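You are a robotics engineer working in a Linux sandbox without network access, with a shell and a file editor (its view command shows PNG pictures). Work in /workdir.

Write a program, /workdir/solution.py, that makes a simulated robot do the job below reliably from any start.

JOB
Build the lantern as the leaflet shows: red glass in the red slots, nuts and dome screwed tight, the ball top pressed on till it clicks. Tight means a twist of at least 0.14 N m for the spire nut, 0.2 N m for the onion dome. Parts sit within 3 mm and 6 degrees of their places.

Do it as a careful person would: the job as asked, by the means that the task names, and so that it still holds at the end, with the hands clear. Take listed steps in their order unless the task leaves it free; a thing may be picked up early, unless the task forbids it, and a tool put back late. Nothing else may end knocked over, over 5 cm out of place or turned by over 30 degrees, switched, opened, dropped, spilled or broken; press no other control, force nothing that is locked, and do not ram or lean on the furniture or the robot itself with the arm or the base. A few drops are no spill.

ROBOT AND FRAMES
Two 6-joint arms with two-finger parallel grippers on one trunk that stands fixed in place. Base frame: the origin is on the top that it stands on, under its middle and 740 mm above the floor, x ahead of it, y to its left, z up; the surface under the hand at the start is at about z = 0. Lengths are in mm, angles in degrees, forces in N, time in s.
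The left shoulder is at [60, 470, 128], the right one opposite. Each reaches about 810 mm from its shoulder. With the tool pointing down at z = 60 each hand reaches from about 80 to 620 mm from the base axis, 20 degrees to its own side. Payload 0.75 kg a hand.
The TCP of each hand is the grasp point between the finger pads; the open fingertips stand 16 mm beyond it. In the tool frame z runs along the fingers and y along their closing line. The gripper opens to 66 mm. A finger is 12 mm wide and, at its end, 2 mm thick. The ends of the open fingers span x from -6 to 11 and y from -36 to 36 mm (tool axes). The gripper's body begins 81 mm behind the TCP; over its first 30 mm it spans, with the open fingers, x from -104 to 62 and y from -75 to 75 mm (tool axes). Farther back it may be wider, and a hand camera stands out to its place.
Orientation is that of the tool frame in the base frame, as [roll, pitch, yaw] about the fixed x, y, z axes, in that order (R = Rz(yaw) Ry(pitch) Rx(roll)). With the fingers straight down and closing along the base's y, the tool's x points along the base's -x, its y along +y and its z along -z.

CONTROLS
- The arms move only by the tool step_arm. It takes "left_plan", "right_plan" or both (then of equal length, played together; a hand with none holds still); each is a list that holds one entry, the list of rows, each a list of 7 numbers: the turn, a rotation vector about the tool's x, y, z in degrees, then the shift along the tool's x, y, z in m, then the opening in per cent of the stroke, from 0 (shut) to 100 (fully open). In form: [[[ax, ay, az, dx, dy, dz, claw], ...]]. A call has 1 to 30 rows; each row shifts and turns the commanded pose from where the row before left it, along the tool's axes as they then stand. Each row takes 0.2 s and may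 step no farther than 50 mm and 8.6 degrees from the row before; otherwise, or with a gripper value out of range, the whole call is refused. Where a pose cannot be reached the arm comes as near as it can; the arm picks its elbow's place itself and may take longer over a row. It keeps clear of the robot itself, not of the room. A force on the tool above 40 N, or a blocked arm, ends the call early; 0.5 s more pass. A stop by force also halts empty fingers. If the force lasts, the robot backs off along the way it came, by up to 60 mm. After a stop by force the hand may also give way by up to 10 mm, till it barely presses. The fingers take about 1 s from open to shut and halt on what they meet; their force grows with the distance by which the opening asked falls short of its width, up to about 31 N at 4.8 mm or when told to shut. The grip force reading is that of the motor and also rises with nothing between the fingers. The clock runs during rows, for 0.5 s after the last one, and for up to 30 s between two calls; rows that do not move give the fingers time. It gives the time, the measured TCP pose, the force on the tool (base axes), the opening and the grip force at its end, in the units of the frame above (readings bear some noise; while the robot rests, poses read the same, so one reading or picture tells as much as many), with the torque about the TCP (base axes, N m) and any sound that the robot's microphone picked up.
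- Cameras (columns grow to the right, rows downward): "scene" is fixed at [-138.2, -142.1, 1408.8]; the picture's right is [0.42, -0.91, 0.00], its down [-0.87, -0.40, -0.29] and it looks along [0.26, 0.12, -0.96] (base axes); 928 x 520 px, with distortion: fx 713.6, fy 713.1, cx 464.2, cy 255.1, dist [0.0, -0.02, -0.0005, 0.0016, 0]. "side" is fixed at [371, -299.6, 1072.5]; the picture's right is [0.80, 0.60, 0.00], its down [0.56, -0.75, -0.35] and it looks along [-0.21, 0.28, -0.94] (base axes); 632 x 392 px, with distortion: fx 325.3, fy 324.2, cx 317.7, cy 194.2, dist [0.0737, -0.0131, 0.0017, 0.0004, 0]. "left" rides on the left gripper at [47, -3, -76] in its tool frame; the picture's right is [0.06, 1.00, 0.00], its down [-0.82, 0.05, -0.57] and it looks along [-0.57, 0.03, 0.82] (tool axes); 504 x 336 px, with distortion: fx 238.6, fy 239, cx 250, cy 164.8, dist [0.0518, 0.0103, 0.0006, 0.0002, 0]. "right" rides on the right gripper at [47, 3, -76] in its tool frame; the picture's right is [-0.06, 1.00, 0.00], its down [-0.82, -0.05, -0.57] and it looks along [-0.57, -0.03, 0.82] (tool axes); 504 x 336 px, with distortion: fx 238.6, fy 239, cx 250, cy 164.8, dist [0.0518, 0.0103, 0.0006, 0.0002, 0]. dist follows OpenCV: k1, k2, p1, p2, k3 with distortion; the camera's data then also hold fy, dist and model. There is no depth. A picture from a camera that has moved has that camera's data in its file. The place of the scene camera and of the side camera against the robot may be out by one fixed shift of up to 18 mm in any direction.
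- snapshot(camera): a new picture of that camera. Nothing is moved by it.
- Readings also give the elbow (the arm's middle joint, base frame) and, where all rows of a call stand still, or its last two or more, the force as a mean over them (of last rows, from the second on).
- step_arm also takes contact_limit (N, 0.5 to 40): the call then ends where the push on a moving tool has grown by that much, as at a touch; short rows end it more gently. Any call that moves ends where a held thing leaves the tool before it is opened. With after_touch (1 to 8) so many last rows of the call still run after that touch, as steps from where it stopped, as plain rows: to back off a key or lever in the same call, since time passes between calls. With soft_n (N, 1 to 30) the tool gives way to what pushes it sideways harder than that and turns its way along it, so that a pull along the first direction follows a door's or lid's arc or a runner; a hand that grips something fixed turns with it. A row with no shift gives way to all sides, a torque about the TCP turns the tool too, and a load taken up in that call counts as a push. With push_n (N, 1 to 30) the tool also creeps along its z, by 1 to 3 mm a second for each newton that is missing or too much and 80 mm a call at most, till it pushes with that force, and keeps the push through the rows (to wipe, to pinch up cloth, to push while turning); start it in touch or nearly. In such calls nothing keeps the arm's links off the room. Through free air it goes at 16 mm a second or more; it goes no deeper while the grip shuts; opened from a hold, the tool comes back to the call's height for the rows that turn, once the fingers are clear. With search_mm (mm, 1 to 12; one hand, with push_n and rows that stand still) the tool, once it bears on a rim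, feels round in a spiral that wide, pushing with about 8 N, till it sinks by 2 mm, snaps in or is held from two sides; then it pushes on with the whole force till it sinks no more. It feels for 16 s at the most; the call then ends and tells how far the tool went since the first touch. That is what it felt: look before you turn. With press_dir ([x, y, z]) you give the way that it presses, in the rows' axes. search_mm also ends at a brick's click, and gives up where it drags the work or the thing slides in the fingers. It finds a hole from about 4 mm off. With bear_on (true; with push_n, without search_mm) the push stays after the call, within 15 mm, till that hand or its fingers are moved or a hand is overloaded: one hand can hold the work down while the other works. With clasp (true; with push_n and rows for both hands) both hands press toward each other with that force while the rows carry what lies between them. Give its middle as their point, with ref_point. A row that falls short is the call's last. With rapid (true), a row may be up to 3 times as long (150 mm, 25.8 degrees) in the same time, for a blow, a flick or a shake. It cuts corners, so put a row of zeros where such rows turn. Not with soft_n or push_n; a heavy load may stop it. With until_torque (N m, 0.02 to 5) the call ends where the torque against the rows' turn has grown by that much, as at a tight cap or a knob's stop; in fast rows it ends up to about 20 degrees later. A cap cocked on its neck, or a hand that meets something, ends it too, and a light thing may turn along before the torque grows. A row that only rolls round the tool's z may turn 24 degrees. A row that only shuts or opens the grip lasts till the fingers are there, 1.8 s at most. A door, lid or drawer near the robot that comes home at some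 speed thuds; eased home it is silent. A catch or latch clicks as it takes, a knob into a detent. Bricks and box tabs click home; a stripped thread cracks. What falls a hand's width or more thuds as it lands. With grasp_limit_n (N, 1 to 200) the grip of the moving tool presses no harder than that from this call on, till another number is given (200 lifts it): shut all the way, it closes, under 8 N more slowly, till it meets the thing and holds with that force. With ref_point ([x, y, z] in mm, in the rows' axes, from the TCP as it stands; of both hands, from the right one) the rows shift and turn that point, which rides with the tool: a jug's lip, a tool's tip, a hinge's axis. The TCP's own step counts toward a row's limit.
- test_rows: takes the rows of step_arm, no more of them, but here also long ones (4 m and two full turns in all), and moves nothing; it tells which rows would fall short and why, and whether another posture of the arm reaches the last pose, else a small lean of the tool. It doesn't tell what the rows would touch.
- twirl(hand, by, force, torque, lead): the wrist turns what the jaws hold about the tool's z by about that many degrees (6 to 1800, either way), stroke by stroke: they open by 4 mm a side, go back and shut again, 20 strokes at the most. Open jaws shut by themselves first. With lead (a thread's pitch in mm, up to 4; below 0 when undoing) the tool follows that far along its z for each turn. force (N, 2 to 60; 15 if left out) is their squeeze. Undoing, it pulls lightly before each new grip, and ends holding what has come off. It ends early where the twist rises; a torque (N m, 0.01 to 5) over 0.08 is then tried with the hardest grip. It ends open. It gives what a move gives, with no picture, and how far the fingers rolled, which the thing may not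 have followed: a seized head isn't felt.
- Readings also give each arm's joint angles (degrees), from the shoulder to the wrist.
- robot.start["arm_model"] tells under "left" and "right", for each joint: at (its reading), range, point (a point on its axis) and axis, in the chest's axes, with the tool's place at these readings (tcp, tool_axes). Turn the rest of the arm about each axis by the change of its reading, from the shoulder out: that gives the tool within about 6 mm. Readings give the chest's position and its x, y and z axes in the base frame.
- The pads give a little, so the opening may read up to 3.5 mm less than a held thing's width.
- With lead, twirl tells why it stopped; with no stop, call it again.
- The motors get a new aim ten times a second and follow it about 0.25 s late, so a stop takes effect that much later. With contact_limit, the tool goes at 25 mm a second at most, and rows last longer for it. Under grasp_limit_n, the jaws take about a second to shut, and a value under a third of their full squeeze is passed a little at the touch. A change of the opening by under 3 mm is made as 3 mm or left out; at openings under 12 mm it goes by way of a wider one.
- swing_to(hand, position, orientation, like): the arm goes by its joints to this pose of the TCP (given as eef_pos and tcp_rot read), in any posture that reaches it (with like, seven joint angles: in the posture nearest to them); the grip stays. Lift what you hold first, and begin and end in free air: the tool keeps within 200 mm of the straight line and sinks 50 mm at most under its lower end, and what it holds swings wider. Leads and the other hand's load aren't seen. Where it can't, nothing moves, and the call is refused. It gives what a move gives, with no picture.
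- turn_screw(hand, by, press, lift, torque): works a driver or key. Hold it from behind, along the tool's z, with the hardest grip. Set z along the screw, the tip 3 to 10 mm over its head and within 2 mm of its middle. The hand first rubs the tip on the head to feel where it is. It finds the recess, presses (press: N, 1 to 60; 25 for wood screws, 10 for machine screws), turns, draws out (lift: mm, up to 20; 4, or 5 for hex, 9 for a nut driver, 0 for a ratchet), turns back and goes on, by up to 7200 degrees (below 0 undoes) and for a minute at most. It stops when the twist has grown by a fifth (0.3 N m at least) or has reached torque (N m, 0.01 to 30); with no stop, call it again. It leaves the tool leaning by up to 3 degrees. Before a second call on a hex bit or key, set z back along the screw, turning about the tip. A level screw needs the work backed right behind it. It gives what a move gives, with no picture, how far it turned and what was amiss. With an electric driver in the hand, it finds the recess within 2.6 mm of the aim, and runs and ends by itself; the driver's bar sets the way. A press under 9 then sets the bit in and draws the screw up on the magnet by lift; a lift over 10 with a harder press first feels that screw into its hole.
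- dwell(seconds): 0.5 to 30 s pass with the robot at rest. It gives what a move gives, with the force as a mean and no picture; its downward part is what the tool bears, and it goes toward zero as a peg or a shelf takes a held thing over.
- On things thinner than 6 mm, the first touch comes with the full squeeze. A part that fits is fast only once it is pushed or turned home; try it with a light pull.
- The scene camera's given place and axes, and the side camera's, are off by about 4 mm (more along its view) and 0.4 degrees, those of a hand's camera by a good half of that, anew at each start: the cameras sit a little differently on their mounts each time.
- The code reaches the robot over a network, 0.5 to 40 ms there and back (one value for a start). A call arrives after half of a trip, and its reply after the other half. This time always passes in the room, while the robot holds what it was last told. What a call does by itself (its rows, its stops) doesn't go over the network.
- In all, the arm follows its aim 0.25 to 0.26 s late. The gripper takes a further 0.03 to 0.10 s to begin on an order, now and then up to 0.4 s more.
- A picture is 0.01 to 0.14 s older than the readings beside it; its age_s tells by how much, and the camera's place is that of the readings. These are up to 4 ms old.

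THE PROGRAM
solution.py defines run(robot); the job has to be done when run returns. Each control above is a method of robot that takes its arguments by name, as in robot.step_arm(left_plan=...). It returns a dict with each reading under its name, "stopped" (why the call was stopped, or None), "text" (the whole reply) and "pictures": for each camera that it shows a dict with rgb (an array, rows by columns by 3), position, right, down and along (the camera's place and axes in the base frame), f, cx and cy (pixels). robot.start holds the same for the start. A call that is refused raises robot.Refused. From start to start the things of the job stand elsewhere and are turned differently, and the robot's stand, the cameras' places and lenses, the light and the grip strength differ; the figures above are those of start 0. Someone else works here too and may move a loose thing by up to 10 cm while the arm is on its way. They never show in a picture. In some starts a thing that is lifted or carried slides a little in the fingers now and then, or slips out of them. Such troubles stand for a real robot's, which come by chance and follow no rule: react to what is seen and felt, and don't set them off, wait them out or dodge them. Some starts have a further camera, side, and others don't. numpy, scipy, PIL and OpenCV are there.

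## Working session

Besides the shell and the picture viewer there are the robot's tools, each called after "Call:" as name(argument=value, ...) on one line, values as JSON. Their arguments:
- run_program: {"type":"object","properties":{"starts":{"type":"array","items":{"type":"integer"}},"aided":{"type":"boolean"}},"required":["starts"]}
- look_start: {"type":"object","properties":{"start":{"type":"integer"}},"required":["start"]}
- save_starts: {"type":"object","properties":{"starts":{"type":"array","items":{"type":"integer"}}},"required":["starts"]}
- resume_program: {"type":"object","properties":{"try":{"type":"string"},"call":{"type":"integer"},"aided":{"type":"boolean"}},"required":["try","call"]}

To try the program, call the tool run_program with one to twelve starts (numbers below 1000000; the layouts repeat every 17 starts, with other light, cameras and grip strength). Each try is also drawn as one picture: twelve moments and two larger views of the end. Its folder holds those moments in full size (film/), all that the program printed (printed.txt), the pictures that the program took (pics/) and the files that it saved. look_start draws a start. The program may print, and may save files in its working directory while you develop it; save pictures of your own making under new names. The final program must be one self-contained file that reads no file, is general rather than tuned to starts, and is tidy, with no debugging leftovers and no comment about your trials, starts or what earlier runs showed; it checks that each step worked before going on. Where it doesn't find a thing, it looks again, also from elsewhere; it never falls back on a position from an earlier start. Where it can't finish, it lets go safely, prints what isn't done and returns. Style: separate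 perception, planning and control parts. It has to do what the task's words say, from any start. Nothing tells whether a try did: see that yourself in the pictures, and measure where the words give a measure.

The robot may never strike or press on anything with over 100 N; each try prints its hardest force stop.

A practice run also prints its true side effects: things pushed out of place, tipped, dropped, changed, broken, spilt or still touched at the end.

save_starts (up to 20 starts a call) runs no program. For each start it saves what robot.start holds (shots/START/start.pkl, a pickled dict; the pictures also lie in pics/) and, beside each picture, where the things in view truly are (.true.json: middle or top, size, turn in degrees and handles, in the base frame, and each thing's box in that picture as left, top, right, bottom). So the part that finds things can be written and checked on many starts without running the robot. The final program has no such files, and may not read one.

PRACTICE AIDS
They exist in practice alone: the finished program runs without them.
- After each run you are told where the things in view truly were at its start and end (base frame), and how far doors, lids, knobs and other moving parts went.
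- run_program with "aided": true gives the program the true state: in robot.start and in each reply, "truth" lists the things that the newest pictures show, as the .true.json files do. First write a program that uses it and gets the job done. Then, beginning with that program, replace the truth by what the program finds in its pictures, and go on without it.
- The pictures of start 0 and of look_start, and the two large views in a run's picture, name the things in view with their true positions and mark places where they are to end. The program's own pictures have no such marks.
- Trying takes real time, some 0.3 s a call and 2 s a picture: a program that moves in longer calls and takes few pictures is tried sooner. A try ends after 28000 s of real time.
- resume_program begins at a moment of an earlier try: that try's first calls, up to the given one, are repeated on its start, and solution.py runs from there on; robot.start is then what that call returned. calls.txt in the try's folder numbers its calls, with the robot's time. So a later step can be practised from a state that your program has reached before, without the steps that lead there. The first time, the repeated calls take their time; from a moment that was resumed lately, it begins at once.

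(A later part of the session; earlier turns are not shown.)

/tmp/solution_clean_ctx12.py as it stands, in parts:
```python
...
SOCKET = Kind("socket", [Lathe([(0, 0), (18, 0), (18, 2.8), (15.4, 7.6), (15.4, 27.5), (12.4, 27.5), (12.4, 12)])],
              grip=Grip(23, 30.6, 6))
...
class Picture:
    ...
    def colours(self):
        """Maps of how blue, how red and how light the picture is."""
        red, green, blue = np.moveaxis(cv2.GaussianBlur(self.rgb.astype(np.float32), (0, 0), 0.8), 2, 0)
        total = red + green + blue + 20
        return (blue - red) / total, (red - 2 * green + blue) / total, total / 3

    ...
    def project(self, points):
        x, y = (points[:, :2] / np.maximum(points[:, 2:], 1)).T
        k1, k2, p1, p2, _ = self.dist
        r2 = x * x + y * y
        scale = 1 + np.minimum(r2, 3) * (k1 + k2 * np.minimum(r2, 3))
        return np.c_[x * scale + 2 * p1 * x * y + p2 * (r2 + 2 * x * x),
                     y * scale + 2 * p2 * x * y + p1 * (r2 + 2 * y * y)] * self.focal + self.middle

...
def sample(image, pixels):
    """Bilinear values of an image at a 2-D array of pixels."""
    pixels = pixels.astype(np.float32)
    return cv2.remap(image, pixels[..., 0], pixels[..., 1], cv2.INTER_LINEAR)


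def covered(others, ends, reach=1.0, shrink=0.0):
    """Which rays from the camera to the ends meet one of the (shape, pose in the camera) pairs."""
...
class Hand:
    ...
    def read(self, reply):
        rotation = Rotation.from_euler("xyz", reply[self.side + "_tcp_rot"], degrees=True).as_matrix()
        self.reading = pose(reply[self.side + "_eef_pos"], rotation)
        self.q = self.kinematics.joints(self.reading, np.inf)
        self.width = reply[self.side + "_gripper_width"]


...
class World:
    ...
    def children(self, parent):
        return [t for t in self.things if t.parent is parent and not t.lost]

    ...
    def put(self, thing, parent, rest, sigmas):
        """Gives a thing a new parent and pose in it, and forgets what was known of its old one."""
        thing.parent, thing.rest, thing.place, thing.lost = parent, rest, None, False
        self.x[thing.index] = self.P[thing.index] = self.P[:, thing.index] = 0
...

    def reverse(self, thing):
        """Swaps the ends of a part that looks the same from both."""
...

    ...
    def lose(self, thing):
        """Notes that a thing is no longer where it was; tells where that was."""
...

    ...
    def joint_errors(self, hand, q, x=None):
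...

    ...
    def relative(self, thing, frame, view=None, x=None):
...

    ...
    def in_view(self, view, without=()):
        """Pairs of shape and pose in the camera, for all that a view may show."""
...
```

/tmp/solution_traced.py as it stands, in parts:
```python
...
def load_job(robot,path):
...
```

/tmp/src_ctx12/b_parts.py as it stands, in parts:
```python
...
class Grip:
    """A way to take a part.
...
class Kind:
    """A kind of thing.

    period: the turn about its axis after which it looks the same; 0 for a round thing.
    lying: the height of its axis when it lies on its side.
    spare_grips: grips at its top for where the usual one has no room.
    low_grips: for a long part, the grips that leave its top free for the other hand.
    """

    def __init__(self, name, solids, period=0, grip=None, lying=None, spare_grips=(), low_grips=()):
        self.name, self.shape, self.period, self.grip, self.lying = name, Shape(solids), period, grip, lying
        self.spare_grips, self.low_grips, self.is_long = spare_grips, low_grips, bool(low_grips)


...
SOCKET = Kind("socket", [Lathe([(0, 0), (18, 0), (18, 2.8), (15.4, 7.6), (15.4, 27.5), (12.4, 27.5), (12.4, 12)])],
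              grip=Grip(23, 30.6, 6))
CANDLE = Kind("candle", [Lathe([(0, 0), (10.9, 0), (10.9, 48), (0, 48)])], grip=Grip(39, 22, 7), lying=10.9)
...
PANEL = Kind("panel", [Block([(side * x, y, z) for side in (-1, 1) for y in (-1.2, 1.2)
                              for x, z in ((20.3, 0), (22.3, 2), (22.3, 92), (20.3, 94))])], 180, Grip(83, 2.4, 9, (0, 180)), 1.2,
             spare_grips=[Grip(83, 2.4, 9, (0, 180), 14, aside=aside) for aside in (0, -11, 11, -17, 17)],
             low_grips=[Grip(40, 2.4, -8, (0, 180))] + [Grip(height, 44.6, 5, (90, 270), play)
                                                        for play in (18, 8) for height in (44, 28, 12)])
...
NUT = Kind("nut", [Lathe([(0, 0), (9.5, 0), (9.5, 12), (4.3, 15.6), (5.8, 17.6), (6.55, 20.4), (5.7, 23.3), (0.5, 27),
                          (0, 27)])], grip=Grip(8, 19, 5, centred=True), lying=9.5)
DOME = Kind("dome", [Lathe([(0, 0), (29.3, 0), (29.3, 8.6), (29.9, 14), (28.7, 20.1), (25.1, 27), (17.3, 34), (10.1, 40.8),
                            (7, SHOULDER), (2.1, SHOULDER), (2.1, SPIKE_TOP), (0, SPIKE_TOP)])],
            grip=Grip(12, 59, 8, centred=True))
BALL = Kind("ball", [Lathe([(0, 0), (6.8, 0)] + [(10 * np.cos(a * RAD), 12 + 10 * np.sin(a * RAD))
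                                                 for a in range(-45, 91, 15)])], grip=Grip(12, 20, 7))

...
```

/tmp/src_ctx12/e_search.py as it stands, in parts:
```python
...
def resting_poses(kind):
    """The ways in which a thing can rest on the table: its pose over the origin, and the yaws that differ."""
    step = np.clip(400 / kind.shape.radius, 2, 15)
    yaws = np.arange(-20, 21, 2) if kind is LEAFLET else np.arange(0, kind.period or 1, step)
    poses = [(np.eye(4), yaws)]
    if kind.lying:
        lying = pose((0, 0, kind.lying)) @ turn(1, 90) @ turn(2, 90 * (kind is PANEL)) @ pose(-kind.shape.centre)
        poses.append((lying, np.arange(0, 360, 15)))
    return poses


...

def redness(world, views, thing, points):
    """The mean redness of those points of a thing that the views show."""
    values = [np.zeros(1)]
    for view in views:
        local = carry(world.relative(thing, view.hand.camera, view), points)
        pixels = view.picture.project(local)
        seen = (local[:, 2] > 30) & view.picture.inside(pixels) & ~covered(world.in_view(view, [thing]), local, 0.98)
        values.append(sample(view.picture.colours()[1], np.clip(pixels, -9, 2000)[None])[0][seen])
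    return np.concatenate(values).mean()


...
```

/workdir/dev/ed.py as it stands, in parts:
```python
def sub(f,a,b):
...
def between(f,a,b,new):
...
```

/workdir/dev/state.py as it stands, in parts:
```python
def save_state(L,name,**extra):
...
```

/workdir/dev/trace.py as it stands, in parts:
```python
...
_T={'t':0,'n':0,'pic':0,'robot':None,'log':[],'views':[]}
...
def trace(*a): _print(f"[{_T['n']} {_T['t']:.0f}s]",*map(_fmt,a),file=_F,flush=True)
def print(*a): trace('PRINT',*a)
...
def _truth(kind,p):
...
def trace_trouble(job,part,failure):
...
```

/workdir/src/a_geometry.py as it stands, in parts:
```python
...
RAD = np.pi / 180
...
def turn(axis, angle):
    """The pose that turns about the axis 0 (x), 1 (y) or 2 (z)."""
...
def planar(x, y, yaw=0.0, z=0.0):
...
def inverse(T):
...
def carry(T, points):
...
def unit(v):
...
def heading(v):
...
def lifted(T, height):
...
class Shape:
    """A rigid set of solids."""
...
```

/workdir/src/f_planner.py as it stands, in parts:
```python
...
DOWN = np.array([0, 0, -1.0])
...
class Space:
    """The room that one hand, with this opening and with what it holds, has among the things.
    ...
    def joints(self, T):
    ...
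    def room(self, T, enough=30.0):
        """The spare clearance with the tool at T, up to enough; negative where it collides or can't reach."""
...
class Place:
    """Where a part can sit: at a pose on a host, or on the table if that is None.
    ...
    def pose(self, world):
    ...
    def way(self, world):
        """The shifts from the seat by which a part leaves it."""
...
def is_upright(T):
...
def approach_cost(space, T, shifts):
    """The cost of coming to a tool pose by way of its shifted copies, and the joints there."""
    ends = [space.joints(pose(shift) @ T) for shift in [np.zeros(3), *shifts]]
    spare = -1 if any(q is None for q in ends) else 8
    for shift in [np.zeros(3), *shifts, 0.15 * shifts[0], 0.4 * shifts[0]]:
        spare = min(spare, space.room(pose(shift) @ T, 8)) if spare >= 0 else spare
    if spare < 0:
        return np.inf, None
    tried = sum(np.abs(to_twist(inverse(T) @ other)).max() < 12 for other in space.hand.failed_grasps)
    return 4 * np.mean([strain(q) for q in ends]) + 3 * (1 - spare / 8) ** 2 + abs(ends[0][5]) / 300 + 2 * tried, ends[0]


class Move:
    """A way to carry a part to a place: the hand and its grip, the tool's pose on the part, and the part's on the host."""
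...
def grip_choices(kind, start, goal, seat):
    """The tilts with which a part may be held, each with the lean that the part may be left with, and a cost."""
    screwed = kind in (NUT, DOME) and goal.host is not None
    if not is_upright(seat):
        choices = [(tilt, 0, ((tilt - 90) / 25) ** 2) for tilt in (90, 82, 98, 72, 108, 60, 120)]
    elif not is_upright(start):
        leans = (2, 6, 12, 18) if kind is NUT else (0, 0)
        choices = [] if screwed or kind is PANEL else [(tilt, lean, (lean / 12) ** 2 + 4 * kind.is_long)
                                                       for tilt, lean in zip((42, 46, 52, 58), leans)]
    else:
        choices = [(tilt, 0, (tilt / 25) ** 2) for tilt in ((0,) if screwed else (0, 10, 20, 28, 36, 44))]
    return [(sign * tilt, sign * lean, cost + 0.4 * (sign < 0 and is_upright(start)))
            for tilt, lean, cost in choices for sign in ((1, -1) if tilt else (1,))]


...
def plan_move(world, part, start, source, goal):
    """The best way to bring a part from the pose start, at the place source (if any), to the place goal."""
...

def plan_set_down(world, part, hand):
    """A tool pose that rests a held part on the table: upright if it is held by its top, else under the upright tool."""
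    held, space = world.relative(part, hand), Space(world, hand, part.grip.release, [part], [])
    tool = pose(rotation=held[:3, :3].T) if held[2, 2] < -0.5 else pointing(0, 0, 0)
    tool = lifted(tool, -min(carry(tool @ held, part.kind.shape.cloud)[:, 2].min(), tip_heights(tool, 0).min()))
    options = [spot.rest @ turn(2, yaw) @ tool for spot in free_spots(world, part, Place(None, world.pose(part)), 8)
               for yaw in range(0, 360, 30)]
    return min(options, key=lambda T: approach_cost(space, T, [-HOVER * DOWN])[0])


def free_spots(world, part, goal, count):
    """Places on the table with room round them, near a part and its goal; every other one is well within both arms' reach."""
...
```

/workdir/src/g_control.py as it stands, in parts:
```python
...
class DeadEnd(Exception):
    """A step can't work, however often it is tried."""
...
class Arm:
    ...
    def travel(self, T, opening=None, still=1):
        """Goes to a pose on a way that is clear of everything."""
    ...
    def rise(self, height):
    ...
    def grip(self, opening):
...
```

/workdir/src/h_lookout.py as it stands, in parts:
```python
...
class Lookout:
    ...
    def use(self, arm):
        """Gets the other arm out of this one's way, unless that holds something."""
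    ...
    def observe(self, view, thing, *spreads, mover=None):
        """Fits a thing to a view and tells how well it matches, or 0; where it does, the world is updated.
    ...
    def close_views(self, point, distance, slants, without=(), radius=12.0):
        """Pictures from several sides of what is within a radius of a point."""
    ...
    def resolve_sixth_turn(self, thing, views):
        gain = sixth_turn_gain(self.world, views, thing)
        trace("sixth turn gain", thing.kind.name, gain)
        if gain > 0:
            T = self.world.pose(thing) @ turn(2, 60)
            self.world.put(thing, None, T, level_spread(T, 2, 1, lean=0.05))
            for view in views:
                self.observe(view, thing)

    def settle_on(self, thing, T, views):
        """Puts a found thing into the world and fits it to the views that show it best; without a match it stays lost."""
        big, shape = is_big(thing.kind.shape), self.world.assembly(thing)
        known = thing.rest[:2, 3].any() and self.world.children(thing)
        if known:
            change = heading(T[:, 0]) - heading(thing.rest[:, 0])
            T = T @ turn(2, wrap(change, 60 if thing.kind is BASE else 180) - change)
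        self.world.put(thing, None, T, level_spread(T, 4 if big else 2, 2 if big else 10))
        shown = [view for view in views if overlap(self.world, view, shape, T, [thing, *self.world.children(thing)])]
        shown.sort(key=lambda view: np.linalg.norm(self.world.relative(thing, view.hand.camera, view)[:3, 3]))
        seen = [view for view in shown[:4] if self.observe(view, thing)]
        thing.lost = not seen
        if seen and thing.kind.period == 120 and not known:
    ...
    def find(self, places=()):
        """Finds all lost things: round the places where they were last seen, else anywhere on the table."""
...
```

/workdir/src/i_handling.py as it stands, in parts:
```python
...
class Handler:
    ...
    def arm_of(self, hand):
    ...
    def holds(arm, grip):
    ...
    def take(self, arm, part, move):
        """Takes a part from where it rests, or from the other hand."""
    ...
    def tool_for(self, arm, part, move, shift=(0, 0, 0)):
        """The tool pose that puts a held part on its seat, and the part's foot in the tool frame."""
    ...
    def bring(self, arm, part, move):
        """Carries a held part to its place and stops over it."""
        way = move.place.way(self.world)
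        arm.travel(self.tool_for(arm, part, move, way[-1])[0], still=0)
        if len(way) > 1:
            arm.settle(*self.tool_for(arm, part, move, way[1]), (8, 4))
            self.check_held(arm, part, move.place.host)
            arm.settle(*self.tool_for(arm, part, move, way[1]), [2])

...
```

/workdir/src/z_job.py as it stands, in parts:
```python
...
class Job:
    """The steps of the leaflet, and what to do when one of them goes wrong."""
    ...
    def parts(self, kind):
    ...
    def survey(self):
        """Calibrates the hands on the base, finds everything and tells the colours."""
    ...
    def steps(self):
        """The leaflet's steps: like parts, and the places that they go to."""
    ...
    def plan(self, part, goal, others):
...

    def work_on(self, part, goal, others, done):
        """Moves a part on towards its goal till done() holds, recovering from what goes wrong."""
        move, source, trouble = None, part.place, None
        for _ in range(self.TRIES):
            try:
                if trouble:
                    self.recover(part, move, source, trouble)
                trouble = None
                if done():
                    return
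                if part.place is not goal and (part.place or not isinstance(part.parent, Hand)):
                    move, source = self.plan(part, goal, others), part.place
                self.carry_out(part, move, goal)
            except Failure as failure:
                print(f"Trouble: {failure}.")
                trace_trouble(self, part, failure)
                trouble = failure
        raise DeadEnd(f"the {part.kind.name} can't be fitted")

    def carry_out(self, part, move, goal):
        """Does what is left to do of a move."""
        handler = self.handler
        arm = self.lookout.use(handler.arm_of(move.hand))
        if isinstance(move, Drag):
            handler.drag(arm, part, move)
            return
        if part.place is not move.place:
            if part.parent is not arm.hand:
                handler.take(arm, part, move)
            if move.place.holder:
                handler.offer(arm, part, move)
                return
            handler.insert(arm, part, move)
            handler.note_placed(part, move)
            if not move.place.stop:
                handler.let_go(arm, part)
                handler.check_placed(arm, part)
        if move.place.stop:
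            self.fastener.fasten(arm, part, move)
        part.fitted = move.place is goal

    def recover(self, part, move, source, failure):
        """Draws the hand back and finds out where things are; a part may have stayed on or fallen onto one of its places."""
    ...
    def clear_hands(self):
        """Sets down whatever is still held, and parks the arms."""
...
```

View /tmp/a.png

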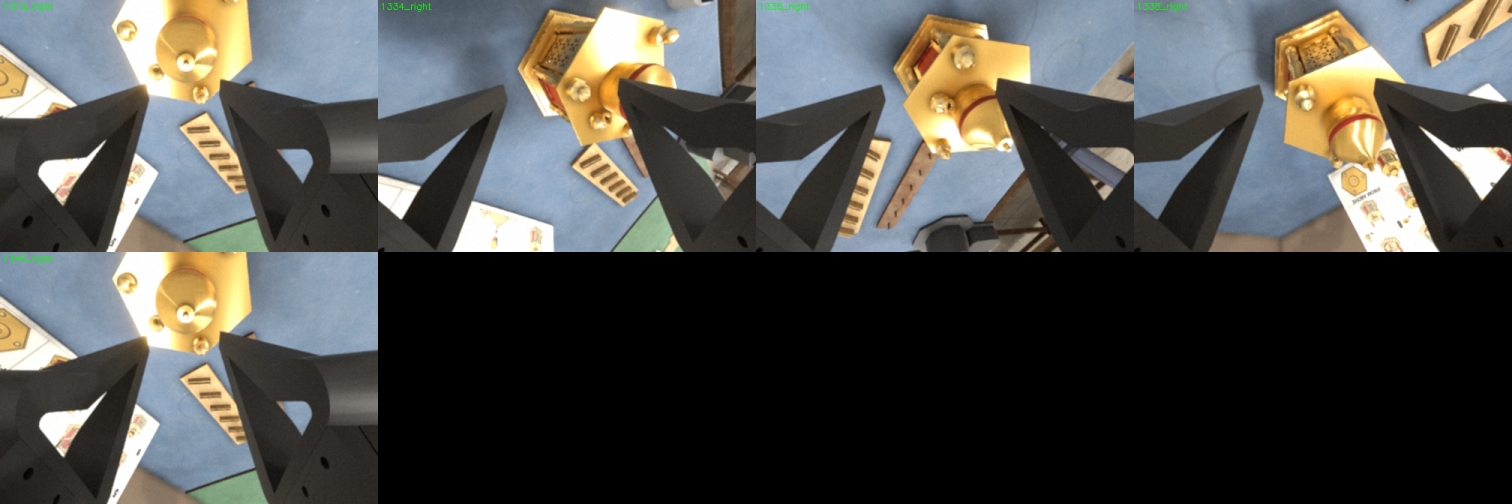

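```bash
cd /workdir && export OMP_NUM_THREADS=1 OPENBLAS_NUM_THREADS=1; for f in runs/*/trace.txt; do if grep -q "held thing left" $f && ! grep -q "INJECT\|DROP" $f; then grep -A6 "REPLY.*held thing left" $f | grep "TROUBLE" | sed "s#^#$(basename $(dirname $f)) #" | cut -c1-170; fi; done; cat > dev/t59.py <<'EOF'
exec(open('/workdir/dev/t31.py').read().split("\nif __name__")[0])
def trace_exits(*a): pass
p='/workdir/runs/033_start54/state_noway374.pkl'
J=load_job(None,p); W=J.world; ex=pickle.load(open(p,'rb'))['extra']; H=W.hands[ex['side']]; T=ex['T']
print(T)
for dz in (0,-10,-20,-30,-40,-50):
    q=H.kinematics.joints(lifted(T,dz)); print(dz,q, None if q is None else q-W.joint_errors(H,q))
print(H.kinematics.shoulder, W.relative(W.children(H)[0],H))
EOF
python3 dev/t59.py
```

```text
020_start22 [467 614s] TROUBLE the panel is not in the left hand [385.2  321.3   94.05] ['take', 'check_width'] TRUE pierced brass panel [375.0, 319.0, 59.0] yaw -24.0 ti
020_start22 [650 832s] TROUBLE the roof is not in the right hand [ 267.77 -277.48   47.93] ['take', 'check_width'] TRUE lantern roof [260.0, -278.0, 14.0] yaw -85.0 tilt 
020_start27 [528 703s] TROUBLE the nut is not in the right hand [ 337.31 -188.51   44.34] ['take', 'check_width'] 
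020_start27 [854 1148s] TROUBLE the right arm was stopped on its way [ 228.56 -237.75  142.1 ] ['insert', 'bring', '_travel2', 'travel', 'follow'] 
020_start30 [483 641s] TROUBLE the panel is not in the left hand [343.33 357.82  94.13] ['take', 'check_width'] TRUE pierced brass panel [330.0, 376.0, 63.0] yaw -50.0 ti
025_start31 [546 720s] TROUBLE the panel is not in the left hand [436.86 286.85  91.16] ['take', 'check_width'] TRUE pierced brass panel [440.0, 280.0, 59.0] yaw -24.0 ti
025_start31 [1019 1276s] TROUBLE the dome is not in the right hand [ 440.13 -408.41   67.23] ['take', 'check_width'] 
025_start36 [434 592s] TROUBLE the left arm was stopped on its way [279.24 234.45 186.44] ['insert', 'bring', '_travel2', 'travel', 'follow'] TRUE pierced brass panel [37
025_start38 [329 451s] TROUBLE the panel is not in the left hand [455.68  68.4   91.53] ['take', 'check_width'] TRUE red glass panel [452.0, 69.0, 59.0] yaw -29.0 tilt 0 
025_start38 [412 535s] TROUBLE the left arm was stopped on its way [242.93  57.94 211.93] ['insert', 'bring', '_travel2', 'travel', 'follow'] TRUE red glass panel [341.0,
025_start40 [843 1160s] TROUBLE the right wrist was stopped [237.13 -56.99 130.96] ['fasten', 'screw', 'run_down', 'roll'] 
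029_start44 [291 420s] TROUBLE the column is not in the left hand [249.18 384.79 103.36] ['take', 'check_width'] 
032_start36 [291 1255s] TROUBLE the nut is not in the right hand [110.17  99.92  33.76] ['take', 'check_width'] TRUE spire nut [113.0, 100.0, 14.0] yaw 169.0 tilt 0 z [0.
033_start52 [682 865s] TROUBLE the right arm was stopped on its way [ 391.96 -270.27   76.16] ['insert', 'bring', '_travel2', 'travel', 'follow'] 
033_start53 [1079 1443s] TROUBLE the dome is not in the right hand [ 445.24 -409.54   72.38] ['take', 'check_width'] 
033_start56 [220 334s] TROUBLE the column is not in the left hand [206.34 217.78 104.91] ['take', 'check_width'] 
033_start56 [293 412s] TROUBLE the column is not in the left hand [159.78 307.69 104.03] ['take', 'check_width'] 
033_start59 [282 427s] TROUBLE the column is not in the left hand [251.59 269.47 102.7 ] ['take', 'check_width'] 
033_start59 [1160 1427s] TROUBLE the ball is not in the right hand [ 382.19 -201.37   41.73] ['take', 'check_width'] 
[[  0.07   1.    -0.02 367.01]
 [  0.94  -0.07  -0.34 -62.66]
 [ -0.34   0.    -0.94 153.58]
 [  0.     0.     0.     1.  ]]
0 [-56.15  60.37  17.7  -12.12  85.97  36.98] [-55.01  60.04  18.01 -15.17  85.99  36.11]
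-10 [-56.15  59.35  21.57 -12.18  83.18  37.58] [-55.01  59.02  21.87 -15.23  83.2   36.71]
-20 [-56.15  58.7   24.72 -12.25  80.74  38.11] [-55.01  58.37  25.02 -15.3   80.76  37.25]
-30 [-56.15  58.3   27.4  -12.34  78.52  38.6 ] [-55.01  57.97  27.7  -15.39  78.54  37.74]
-40 [-56.15  58.08  29.72 -12.44  76.46  39.07] [-55.01  57.74  30.03 -15.49  76.48  38.2 ]
-50 [-56.15  58.    31.78 -12.55  74.53  39.51] [-55.01  57.67  32.08 -15.6   74.55  38.64]
[ 60.  470.1 128. ] [[ 0.94  0.   -0.34 32.37]
 [ 0.   -1.    0.    0.  ]
 [-0.34  0.   -0.94 85.94]
 [ 0.    0.    0.    1.  ]]
```

```bash
cd /workdir && python3 -c "
import pickle
s=pickle.load(open('shots/0/start.pkl','rb'))
m=s['arm_model']['left']
for k in ('at','range'): print(k,m[k])
"; grep -n "JOINT_LOW\|JOINT_HIGH" src/*.py | cut -c1-160; grep -h "out of reach" runs/*/trace.txt | cut -c1-230 | head -12; cat dev/drop.py
```

```text
at [39.59, 3.47, 0.0, 87.85, -0.02, 89.44, 39.46]
range [[-175.0, 175.0], [-104.0, 70.0], [0.0, 0.0], [2.0, 178.0], [-175.0, 175.0], [-105.0, 126.0], [-175.0, 175.0]]
src/f_planner.py:6:JOINT_LOW = np.array([-140, -45, 19, -110, 10, -171])
src/f_planner.py:7:JOINT_HIGH = np.array([140, 79, 150, 110, 122, 171])
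src/f_planner.py:62:            if clear_of_wall and np.all((reading > JOINT_LOW) & (reading < JOINT_HIGH)):
src/f_planner.py:139:    return np.sum(np.maximum(1 - np.minimum(q - JOINT_LOW, JOINT_HIGH - q) / (10, 10, 14, 15, 15, 12), 0) ** 2)
src/g_control.py:109:            commands.append(self.kinematics.forward(np.clip(q + lead, JOINT_LOW - 3, JOINT_HIGH + 3)))
[535 732s] REPLY step_arm left hand out of reach, approached as far as the arm can: row 1 (row 1: the arm would meet the robot's body; short by 7.0 mm and 0.0 degrees)
[538 734s] REPLY step_arm left hand out of reach, approached as far as the arm can: row 1 (row 1: the arm would meet the robot's body; short by 8.0 mm and 1.0 degrees)
[706 1108s] REPLY step_arm left hand out of reach, approached as far as the arm can: row 2 (row 2: the arm is stretched; short by 2.0 mm and 8.0 degrees)
[708 1109s] REPLY step_arm left hand out of reach, approached as far as the arm can: row 2 (row 2: the arm is stretched; short by 5.0 mm and 6.0 degrees)
[711 1112s] REPLY step_arm left hand out of reach, approached as far as the arm can: row 11 (row 11: the arm is stretched; short by 13.0 mm and 3.0 degrees)
[715 1120s] REPLY step_arm left hand out of reach, approached as far as the arm can: row 5 (row 5: the arm is stretched; short by 3.0 mm and 1.0 degrees)
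[717 1121s] REPLY step_arm left hand out of reach, approached as far as the arm can: row 1 (row 1: the arm is stretched; short by 11.0 mm and 5.0 degrees)
[79 945s] REPLY step_arm right hand out of reach, approached as far as the arm can: row 7 (row 7: the arm would meet the robot's body; short by 5.0 mm and 3.0 degrees) | stopped in row 8 (right hand): the force on the tool passed 

# ---- development: deliberate drops ----
_DROP={'kinds':(COLUMN,PANEL),'p':1.0,'transit':0.35,'done':set(),'rng':None}
_insert=Handler.insert
def _insert2(self,arm,part,move):
    D=_DROP
    if D['rng'] is None: D['rng']=np.random.default_rng(int(abs(self.world.pose(self.world.things[0])[:2,3].sum())*7)+globals().get('_SEED',0))
    rng=D['rng']
    if part.kind in D['kinds'] and part not in D['done'] and (move.place.host is not None):
        D['done'].add(part)
        if rng.random()<D['p']:
            W=self.world
            if rng.random()<D['transit']:
                sp=Space(W,arm.hand,arm.hand.width); g=sp.joints(self.tool_for(arm,part,move,move.place.way(W)[-1])[0])
                path=g is not None and sp.path(arm.kinematics.joints(arm.tool),g)
                if path:
                    qs=[a+(b-a)*s for a,b in zip(path,path[1:]) for s in np.linspace(0,1,12)[1:]]
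                    far=[k for k,q in enumerate(qs) if np.linalg.norm((arm.kinematics.forward(q)-W.pose(W.things[0]))[:2,3])>140]
                    if far:
                        k=far[rng.integers(len(far))]; arm.follow([path[0]]+[path[i] for i in range(1,k//11+1)]+[qs[k]])
                how='transit'
            else:
                d=polar(rng.uniform(2,9),rng.uniform(0,360),-rng.uniform(2,10)); arm.shift([d]); how='lift'
            arm.grip(arm.hand.width+14); arm.rise(30); arm.grip(0); trace('DROPPED',part.kind.name,how,W.pose(part)[:3,3])
            self.check_width(arm,part)
    return _insert(self,arm,part,move)
Handler.insert=_insert2
_work=Job.work_on
def _work2(self,part,goal,others,done):
    try: _work(self,part,goal,others,done)
    except NoRoute: save_state(self.lookout,f"noroute{_T['n']}"); raise
Job.work_on=_work2
```

```bash
cd /workdir && sed -n 1,110p src/c_tracker.py; cat dev/mkresume.py
```

```text
# ======================================================================================
# Perception: fitting shapes to pictures
# ======================================================================================

class Picture:
    """A camera picture with its lens model, its table mask and its edge maps."""

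    def __init__(self, data):
        self.rgb = np.asarray(data["rgb"], np.uint8)
        self.height, self.width = self.rgb.shape[:2]
        self.focal = np.array([data["f"], data.get("fy", data["f"])])
        self.middle = np.array([data["cx"], data["cy"]])
        self.dist = np.array(data.get("dist", [0] * 5), float)
        blueness, _, light = self.colours()
        level = max(np.median(blueness[blueness > 0.06]), 0.09) if np.any(blueness > 0.06) else 0.15
        self.table = np.clip((blueness / level - 0.25) / 0.45, 0, 1).astype(np.float32)
        table_light = np.median(light[self.table > 0.7]) if np.any(self.table > 0.7) else 80
        self.robot = (self.table < 0.5) & (blueness > -0.06) & (light < 0.8 * table_light)

    def colours(self):
        """Maps of how blue, how red and how light the picture is."""
        red, green, blue = np.moveaxis(cv2.GaussianBlur(self.rgb.astype(np.float32), (0, 0), 0.8), 2, 0)
        total = red + green + blue + 20
        return (blue - red) / total, (red - 2 * green + blue) / total, total / 3

    @lru_cache(maxsize=3)
    def gradient(self):
        smooth = cv2.GaussianBlur(self.rgb.astype(np.float32), (0, 0), 0.6)
        return np.dstack([cv2.Scharr(smooth, -1, 1, 0), cv2.Scharr(smooth, -1, 0, 1)]) / 32

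    def project(self, points):
        x, y = (points[:, :2] / np.maximum(points[:, 2:], 1)).T
        k1, k2, p1, p2, _ = self.dist
        r2 = x * x + y * y
        scale = 1 + np.minimum(r2, 3) * (k1 + k2 * np.minimum(r2, 3))
        return np.c_[x * scale + 2 * p1 * x * y + p2 * (r2 + 2 * x * x),
                     y * scale + 2 * p2 * x * y + p1 * (r2 + 2 * y * y)] * self.focal + self.middle

    def rays(self, pixels):
        """The directions of the pixels, with a depth of 1."""
        pixels = np.asarray(pixels, float).reshape(-1, 2)
        rays = np.c_[(pixels - self.middle) / self.focal, np.ones(len(pixels))]
        for _ in range(6):
            rays[:, :2] += 0.85 * (pixels - self.project(rays)) / self.focal
        return rays

    def inside(self, pixels, margin=3):
        return np.all((pixels >= margin) & (pixels <= (self.width - 1 - margin, self.height - 1 - margin)), axis=-1)

    @lru_cache(maxsize=8)
    def edge_map(self, blur=0.0):
        """Per pixel: the edge strength with its doubled direction (2), and the table mask's slope (2)."""
        if blur:
            return cv2.GaussianBlur(self.edge_map(), (0, 0), blur) * np.float32(np.hypot(1, blur))
        gx, gy = self.gradient()[..., :3], self.gradient()[..., 3:]
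        a, b = np.einsum("ijk,ijk->ij", gx - gy, gx + gy), 2 * np.einsum("ijk,ijk->ij", gx, gy)
        strength = np.sqrt(np.hypot(a, b)) + 1e-3
        gain = 1 / (strength * (strength + 14))
        return np.dstack([a * gain, b * gain, cv2.Scharr(self.table, -1, 1, 0) / 16, cv2.Scharr(self.table, -1, 0, 1) / 16])


def sample(image, pixels):
    """Bilinear values of an image at a 2-D array of pixels."""
    pixels = pixels.astype(np.float32)
    return cv2.remap(image, pixels[..., 0], pixels[..., 1], cv2.INTER_LINEAR)


def covered(others, ends, reach=1.0, shrink=0.0):
    """Which rays from the camera to the ends meet one of the (shape, pose in the camera) pairs."""
    result = np.zeros(len(ends), bool)
    for shape, T in others:
        back = inverse(T)
        result |= shape.hit(back[:3, 3], carry(back, ends), reach, shrink)
    return result


def within(others, points):
    """Which of the points lie in one of the (shape, pose) pairs."""
    result = np.zeros(len(points), bool)
    for shape, T in others:
        local = carry(inverse(T), points)
        near = np.all((local > shape.low) & (local < shape.high), axis=1)
        result[near] |= shape.contains(local[near])
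    return result


class Outline:
    """The visible edge points of a shape at a pose in the camera, and how they move with a twist of it."""

    def __init__(self, picture, shape, T, others, spacing=3.0):
        self.picture = picture
        eye = inverse(T)[:3, 3]
        rows = shape.edge_samples(eye, spacing / picture.focal[0])
        points = carry(T, rows[:, :3])
        keep = (points[:, 2] > 20) & picture.inside(picture.project(points))
        rows, points = rows[keep], points[keep]
        keep = ~shape.hit(eye, rows[:, :3], 0.997, 0.25) & ~covered(others, points, 0.99, -0.6)
        rows, points = rows[keep], points[keep]
        self.local, self.weight = rows[:, :3], rows[:, 10]
        self.pixels = picture.project(points)
        along = unit(picture.project(points + 0.1 * rows[:, 3:6] @ T[:3, :3].T) - self.pixels)
        out = picture.project(points + 0.1 * rows[:, 6:9] @ T[:3, :3].T) - self.pixels
        normals = along[:, ::-1] * (1, -1)
        self.normals = normals * np.where(np.sum(normals * out, axis=1) < 0, -1, 1)[:, None]
        beside = picture.rays(self.pixels + 2.5 * self.normals)
        self.on_table = (rows[:, 9] > 0) & ~covered([(shape, T)] + others, beside, 2000)
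        self.motion = np.stack([(picture.project(carry(T @ from_twist(step), self.local)) - self.pixels) / 0.01
                                for step in 0.01 * np.eye(6)], axis=2)

"""python3 dev/mkresume.py RUN STATE [python statements for the hook]: builds solution.py to go on from a checkpoint."""
import sys,pickle,subprocess
run,st=sys.argv[1:3]; path=f'/workdir/runs/{run}/state_{st}.pkl'
open('/tmp/resume.py','w').write(f'''
{sys.argv[3] if len(sys.argv)>3 else ""}
def _run(robot):
    job=load_job(robot,{path!r}); _T['n']=0
    try:
        {sys.argv[4] if len(sys.argv)>4 else "job.build()"}
    except (Failure,DeadEnd) as e: print('Stopped:',e)
    job.clear_hands()
''')
subprocess.run(['python3','dev/build.py','src/z_job.py','dev/state.py','dev/trace.py','dev/drop.py','/tmp/resume.py']); print('call',pickle.load(open(path,'rb'))['n'])
```

```bash
cd /workdir && export OMP_NUM_THREADS=1 OPENBLAS_NUM_THREADS=1; cat > /tmp/e.py <<'EOF'
exec(open('/workdir/dev/ed.py').read())
sub('src/b_parts.py','''    lying: the height of its axis when it lies on its side.
''','''    lying: the height of its middle when it lies on its side. tipped: the angle of its axis from upright then.
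''')
sub('src/b_parts.py','''grip=None, lying=None, spare_grips=(), low_grips=()):
        self.name, self.shape, self.period, self.grip, self.lying = name, Shape(solids), period, grip, lying
''','''grip=None, lying=None, tipped=90.0, spare_grips=(), low_grips=()):
        self.name, self.shape, self.period, self.grip = name, Shape(solids), period, grip
        self.lying, self.tipped = lying, tipped
''')
sub('src/b_parts.py','''              grip=Grip(23, 30.6, 6))''','''              grip=Grip(23, 30.6, 6), lying=16.8, tipped=96)''')
sub('src/b_parts.py','''                                                 for a in range(-45, 91, 15)])], grip=Grip(12, 20, 7))''','''                                                 for a in range(-45, 91, 15)])], grip=Grip(12, 20, 7), lying=9.7, tipped=73)''')
sub('src/e_search.py','''pose((0, 0, kind.lying)) @ turn(1, 90) @''','''pose((0, 0, kind.lying)) @ turn(1, kind.tipped) @''')
sub('src/e_search.py','''def redness(world, views, thing, points):''','''def wick_contrast(world, views, candle):
    """By how much a dark line stands out in the views where a candle should have its wick."""
    total = 0.0
    for view in views:
        T = world.relative(candle, view.hand.camera, view)
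        wick = carry(T, np.linspace((0, 0, 50), (0, 0, 56), 7))
        wick = view.picture.project(wick[~covered(world.in_view(view), wick, 0.99)])
        if len(wick) > 3:
            across = unit(wick[-1] - wick[0])[::-1] * (1, -1)
            light = sample(view.picture.colours()[2], wick[:, None] + np.arange(-6, 7)[:, None] * across).mean(axis=0)
            total += np.max(np.minimum(light[:-6], light[6:]) / (light[3:-3] + 5) - 1, initial=0)
    return total


def redness(world, views, thing, points):''')
sub('src/h_lookout.py','''                self.observe(view, thing)
            return thing
        return None
''','''                self.observe(view, thing)
            if kind is CANDLE and not is_upright(T):
                self.tell_wick(thing, views + self.close_views(point, 130, (5, 25), [thing], 35))
            return thing
        return None

    def tell_wick(self, candle, views):
        """Makes that end of a lying candle its top at which the views show the wick."""
        contrast = wick_contrast(self.world, views, candle)
        self.world.reverse(candle)
        trace("wick", contrast, wick_contrast(self.world, views, candle))
        if wick_contrast(self.world, views, candle) < contrast:
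            self.world.reverse(candle)
''')
sub('src/f_planner.py','''        choices = [] if screwed or kind is PANEL else [(tilt, lean, (lean / 12) ** 2 + 4 * kind.is_long)
                                                       for tilt, lean in zip((42, 46, 52, 58), leans)]
''','''        choices = [] if screwed or pressed or kind is PANEL else [(tilt, lean, (lean / 12) ** 2 + 4 * kind.is_long)
                                                                  for tilt, lean in zip(tilts, leans)]
''')
sub('src/f_planner.py','''        leans = (2, 6, 12, 18) if kind is NUT else (0, 0)
''','''        tilts = (32, 38, 44, 52) if kind is BALL else (42, 46, 52, 58)
        leans = (2, 6, 12, 18) if kind in (NUT, BALL) else (0, 0)
''')
sub('src/f_planner.py','''    screwed = kind in (NUT, DOME) and goal.host is not None
''','''    screwed, pressed = kind in (NUT, DOME) and goal.host is not None, kind is BALL and goal.host is not None
''')
sub('src/i_handling.py','''        way = move.place.way(self.world)
        arm.travel(self.tool_for(arm, part, move, way[-1])[0], still=0)
''','''        way, space = move.place.way(self.world), Space(self.world, arm.hand, arm.hand.width)
        hovers = [self.tool_for(arm, part, move, way[-1] + depth * DOWN)[0] for depth in (0, 6, 12)]
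        arm.travel(next((T for T in hovers if space.joints(T) is not None), hovers[0]), still=0)
''')
sub('src/f_planner.py','''    ends = [space.joints(pose(shift) @ T) for shift in [np.zeros(3), *shifts]]
''','''    ends = [space.joints(pose(shift) @ T) for shift in [np.zeros(3), *shifts]]
''')
sub('src/f_planner.py','''def plan_set_down(world, part, hand):''','''def plan_return(world, part, move):
    """The move that undoes the start of a move of a part that is at rest now; None for one that a hand holds."""
    if isinstance(part.parent, Hand):
        return None
    place = part.place or Place(None, world.pose(part))
    return Move(0, move.hand, move.grip, move.hold, place, world.relative(part, place.host))


def plan_set_down(world, part, hand):''')
between('src/z_job.py','''    def work_on(self, part, goal, others, done):''','''    def carry_out(self''','''    def work_on(self, part, goal, others, done):
        """Moves a part on towards its goal till done() holds, recovering from what goes wrong.

        A move that fails twice with the part in the hand is undone, and another one is planned.
        """
        move, undo, source, troubles = None, None, part.place, []
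        for _ in range(self.TRIES):
            try:
                if troubles:
                    self.recover(part, move, source, troubles[-1])
                if done():
                    return
                if part.place is not goal and (part.place or not isinstance(part.parent, Hand)):
                    move, source, troubles = self.plan(part, goal, others), part.place, []
                    undo = plan_return(self.world, part, move)
                elif part.parent is move.hand and len(troubles) > 1 and undo:
                    move.hand.failed_grasps.append(self.world.pose(undo.place.host) @ undo.seat @ undo.hold)
                    move, undo = undo, None
                self.carry_out(part, move, goal)
                troubles = []
            except Failure as failure:
                print(f"Trouble: {failure}.")
                trace_trouble(self, part, failure)
                troubles.append(failure)
        raise DeadEnd(f"the {part.kind.name} can't be fitted")

''')
EOF
python3 /tmp/e.py; grep -n "lying" src/*.py | cut -c1-170
```

```text
src/b_parts.py:41:    lying: the height of its middle when it lies on its side. tipped: the angle of its axis from upright then.
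src/b_parts.py:46:    def __init__(self, name, solids, period=0, grip=None, lying=None, tipped=90.0, spare_grips=(), low_grips=()):
src/b_parts.py:48:        self.lying, self.tipped = lying, tipped
src/b_parts.py:99:              grip=Grip(23, 30.6, 6), lying=16.8, tipped=96)
src/b_parts.py:100:CANDLE = Kind("candle", [Lathe([(0, 0), (10.9, 0), (10.9, 48), (0, 48)])], grip=Grip(39, 22, 7), lying=10.9)
src/b_parts.py:101:COLUMN = Kind("column", [column_solid()], grip=Grip(91, 16, 7), lying=8, spare_grips=[Grip(91, 16, 7, play=10)],
src/b_parts.py:110:                          (0, 27)])], grip=Grip(8, 19, 5, centred=True), lying=9.5)
src/b_parts.py:115:                                                 for a in range(-45, 91, 15)])], grip=Grip(12, 20, 7), lying=9.7, tipped=73)
src/e_search.py:18:    if kind.lying:
src/e_search.py:19:        lying = pose((0, 0, kind.lying)) @ turn(1, kind.tipped) @ turn(2, 90 * (kind is PANEL)) @ pose(-kind.shape.centre)
src/e_search.py:20:        poses.append((lying, np.arange(0, 360, 15)))
src/e_search.py:211:    if carry(T, list(spans))[:, 2].max() > kind.lying + 5:
src/f_planner.py:352:def lying_at(world, kind, spot):
src/f_planner.py:376:        routes += [[place, station, goal] for station in stations for place in lying_at(world, part.kind, station)]
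src/f_planner.py:405:        for place in lying_at(world, part.kind, spot):
src/f_planner.py:450:        T = planar(*middle[:2], across, middle[2] + part.kind.lying + FINGERTIP) @ pointing(0, 0, 0) @ pose((-PAD_MIDDLE, 0, 0))
src/h_lookout.py:229:        """Makes that end of a lying candle its top at which the views show the wick."""
```

```bash
cd /workdir && export OMP_NUM_THREADS=1 OPENBLAS_NUM_THREADS=1; cat > /tmp/e.py <<'EOF'
exec(open('/workdir/dev/ed.py').read())
sub('src/z_job.py','''part.parent is move.hand and len(troubles) > 1 and undo:''','''len(troubles) > 1 and undo and part.parent is move.hand:''')
EOF
python3 /tmp/e.py; cat > dev/tiptest.py <<'EOF'

def _tip(job,part,rng):
    W=job.world; h=job.handler
    T0=W.pose(part); spot=free_spots(W,part,Place(None,T0),1)[0]
    move=plan_move(W,part,T0,None,spot); arm=job.lookout.use(h.arm_of(move.hand))
    h.take(arm,part,move)
    sp=Space(W,arm.hand,arm.hand.width)
    for _ in range(200):
        P=spot.rest@turn(2,rng.uniform(0,360))@pose((0,0,rng.uniform(30,45)))@turn(1,rng.choice([-1,1])*rng.uniform(40,50))@pose(-part.kind.shape.centre)
        T=P@turn(2,-heading(W.relative(part,arm.hand)[0,:]))@inverse(W.relative(part,arm.hand)) if 0 else None
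        held=W.relative(part,arm.hand)
        T=pose(spot.rest[:3,3]+(0,0,rng.uniform(30,42)))@turn(2,rng.uniform(0,360))@turn(1,180+rng.choice([-1,1])*rng.uniform(40,50))@pose(-carry(held,part.kind.shape.centre))
        if sp.room(T,8)>4 and sp.room(lifted(T,45),8)>4: break
    arm.travel(T); arm.grip(min(arm.hand.width+20,66)); arm.rise(45)
    W.put(part,None,W.pose(part),np.zeros(6)); trace('DROPPED',part.kind.name)
def _show(job,part,label):
    W=job.world; T=W.pose(part); p=carry(T,part.kind.shape.centre)
    trace(label,part.kind.name,p,'tilt',np.arccos(T[2,2])/RAD,'head',heading(T[:,2]),_truth(part.kind,p))
def _run(robot):
    job=Job(robot); job.survey(); W=job.world; rng=np.random.default_rng(int(abs(W.pose(job.base)[0,3])*10))
    for kind in _KINDS:
        part=job.parts(kind)[0]
        try:
            if not is_upright(W.pose(part)): continue
            _tip(job,part,rng)
            job.lookout.find([W.lose(part)]); _show(job,part,'SEEN'); save_state(job.lookout,f"seen{_T['n']}")
            goal=job.steps()[{SOCKET:0,CANDLE:1,BALL:8}[kind]][1][0] if kind is BALL else free_spots(W,part,Place(None,W.pose(part)),1)[0]
            if kind is BALL: goal=Place(job.base,planar(0,0,0,190),8,stop=1.3)
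            job.work_on(part,goal,[],lambda: not part.lost and is_upright(W.pose(part))); part.fitted=False
            job.lookout.find([W.lose(part)]); _show(job,part,'STOOD')
        except (Failure,DeadEnd) as e:
            print('Stopped:',e); job.clear_hands()
            try: job.lookout.find()
            except DeadEnd: break
    job.clear_hands()
_KINDS=[BALL,CANDLE,SOCKET]*2+[BALL]
EOF
python3 dev/build.py src/z_job.py dev/state.py dev/trace.py dev/tiptest.py; python3 dev/names.py
```

```text
unused ['finger_solids', 'load_job']
unused methods []
```

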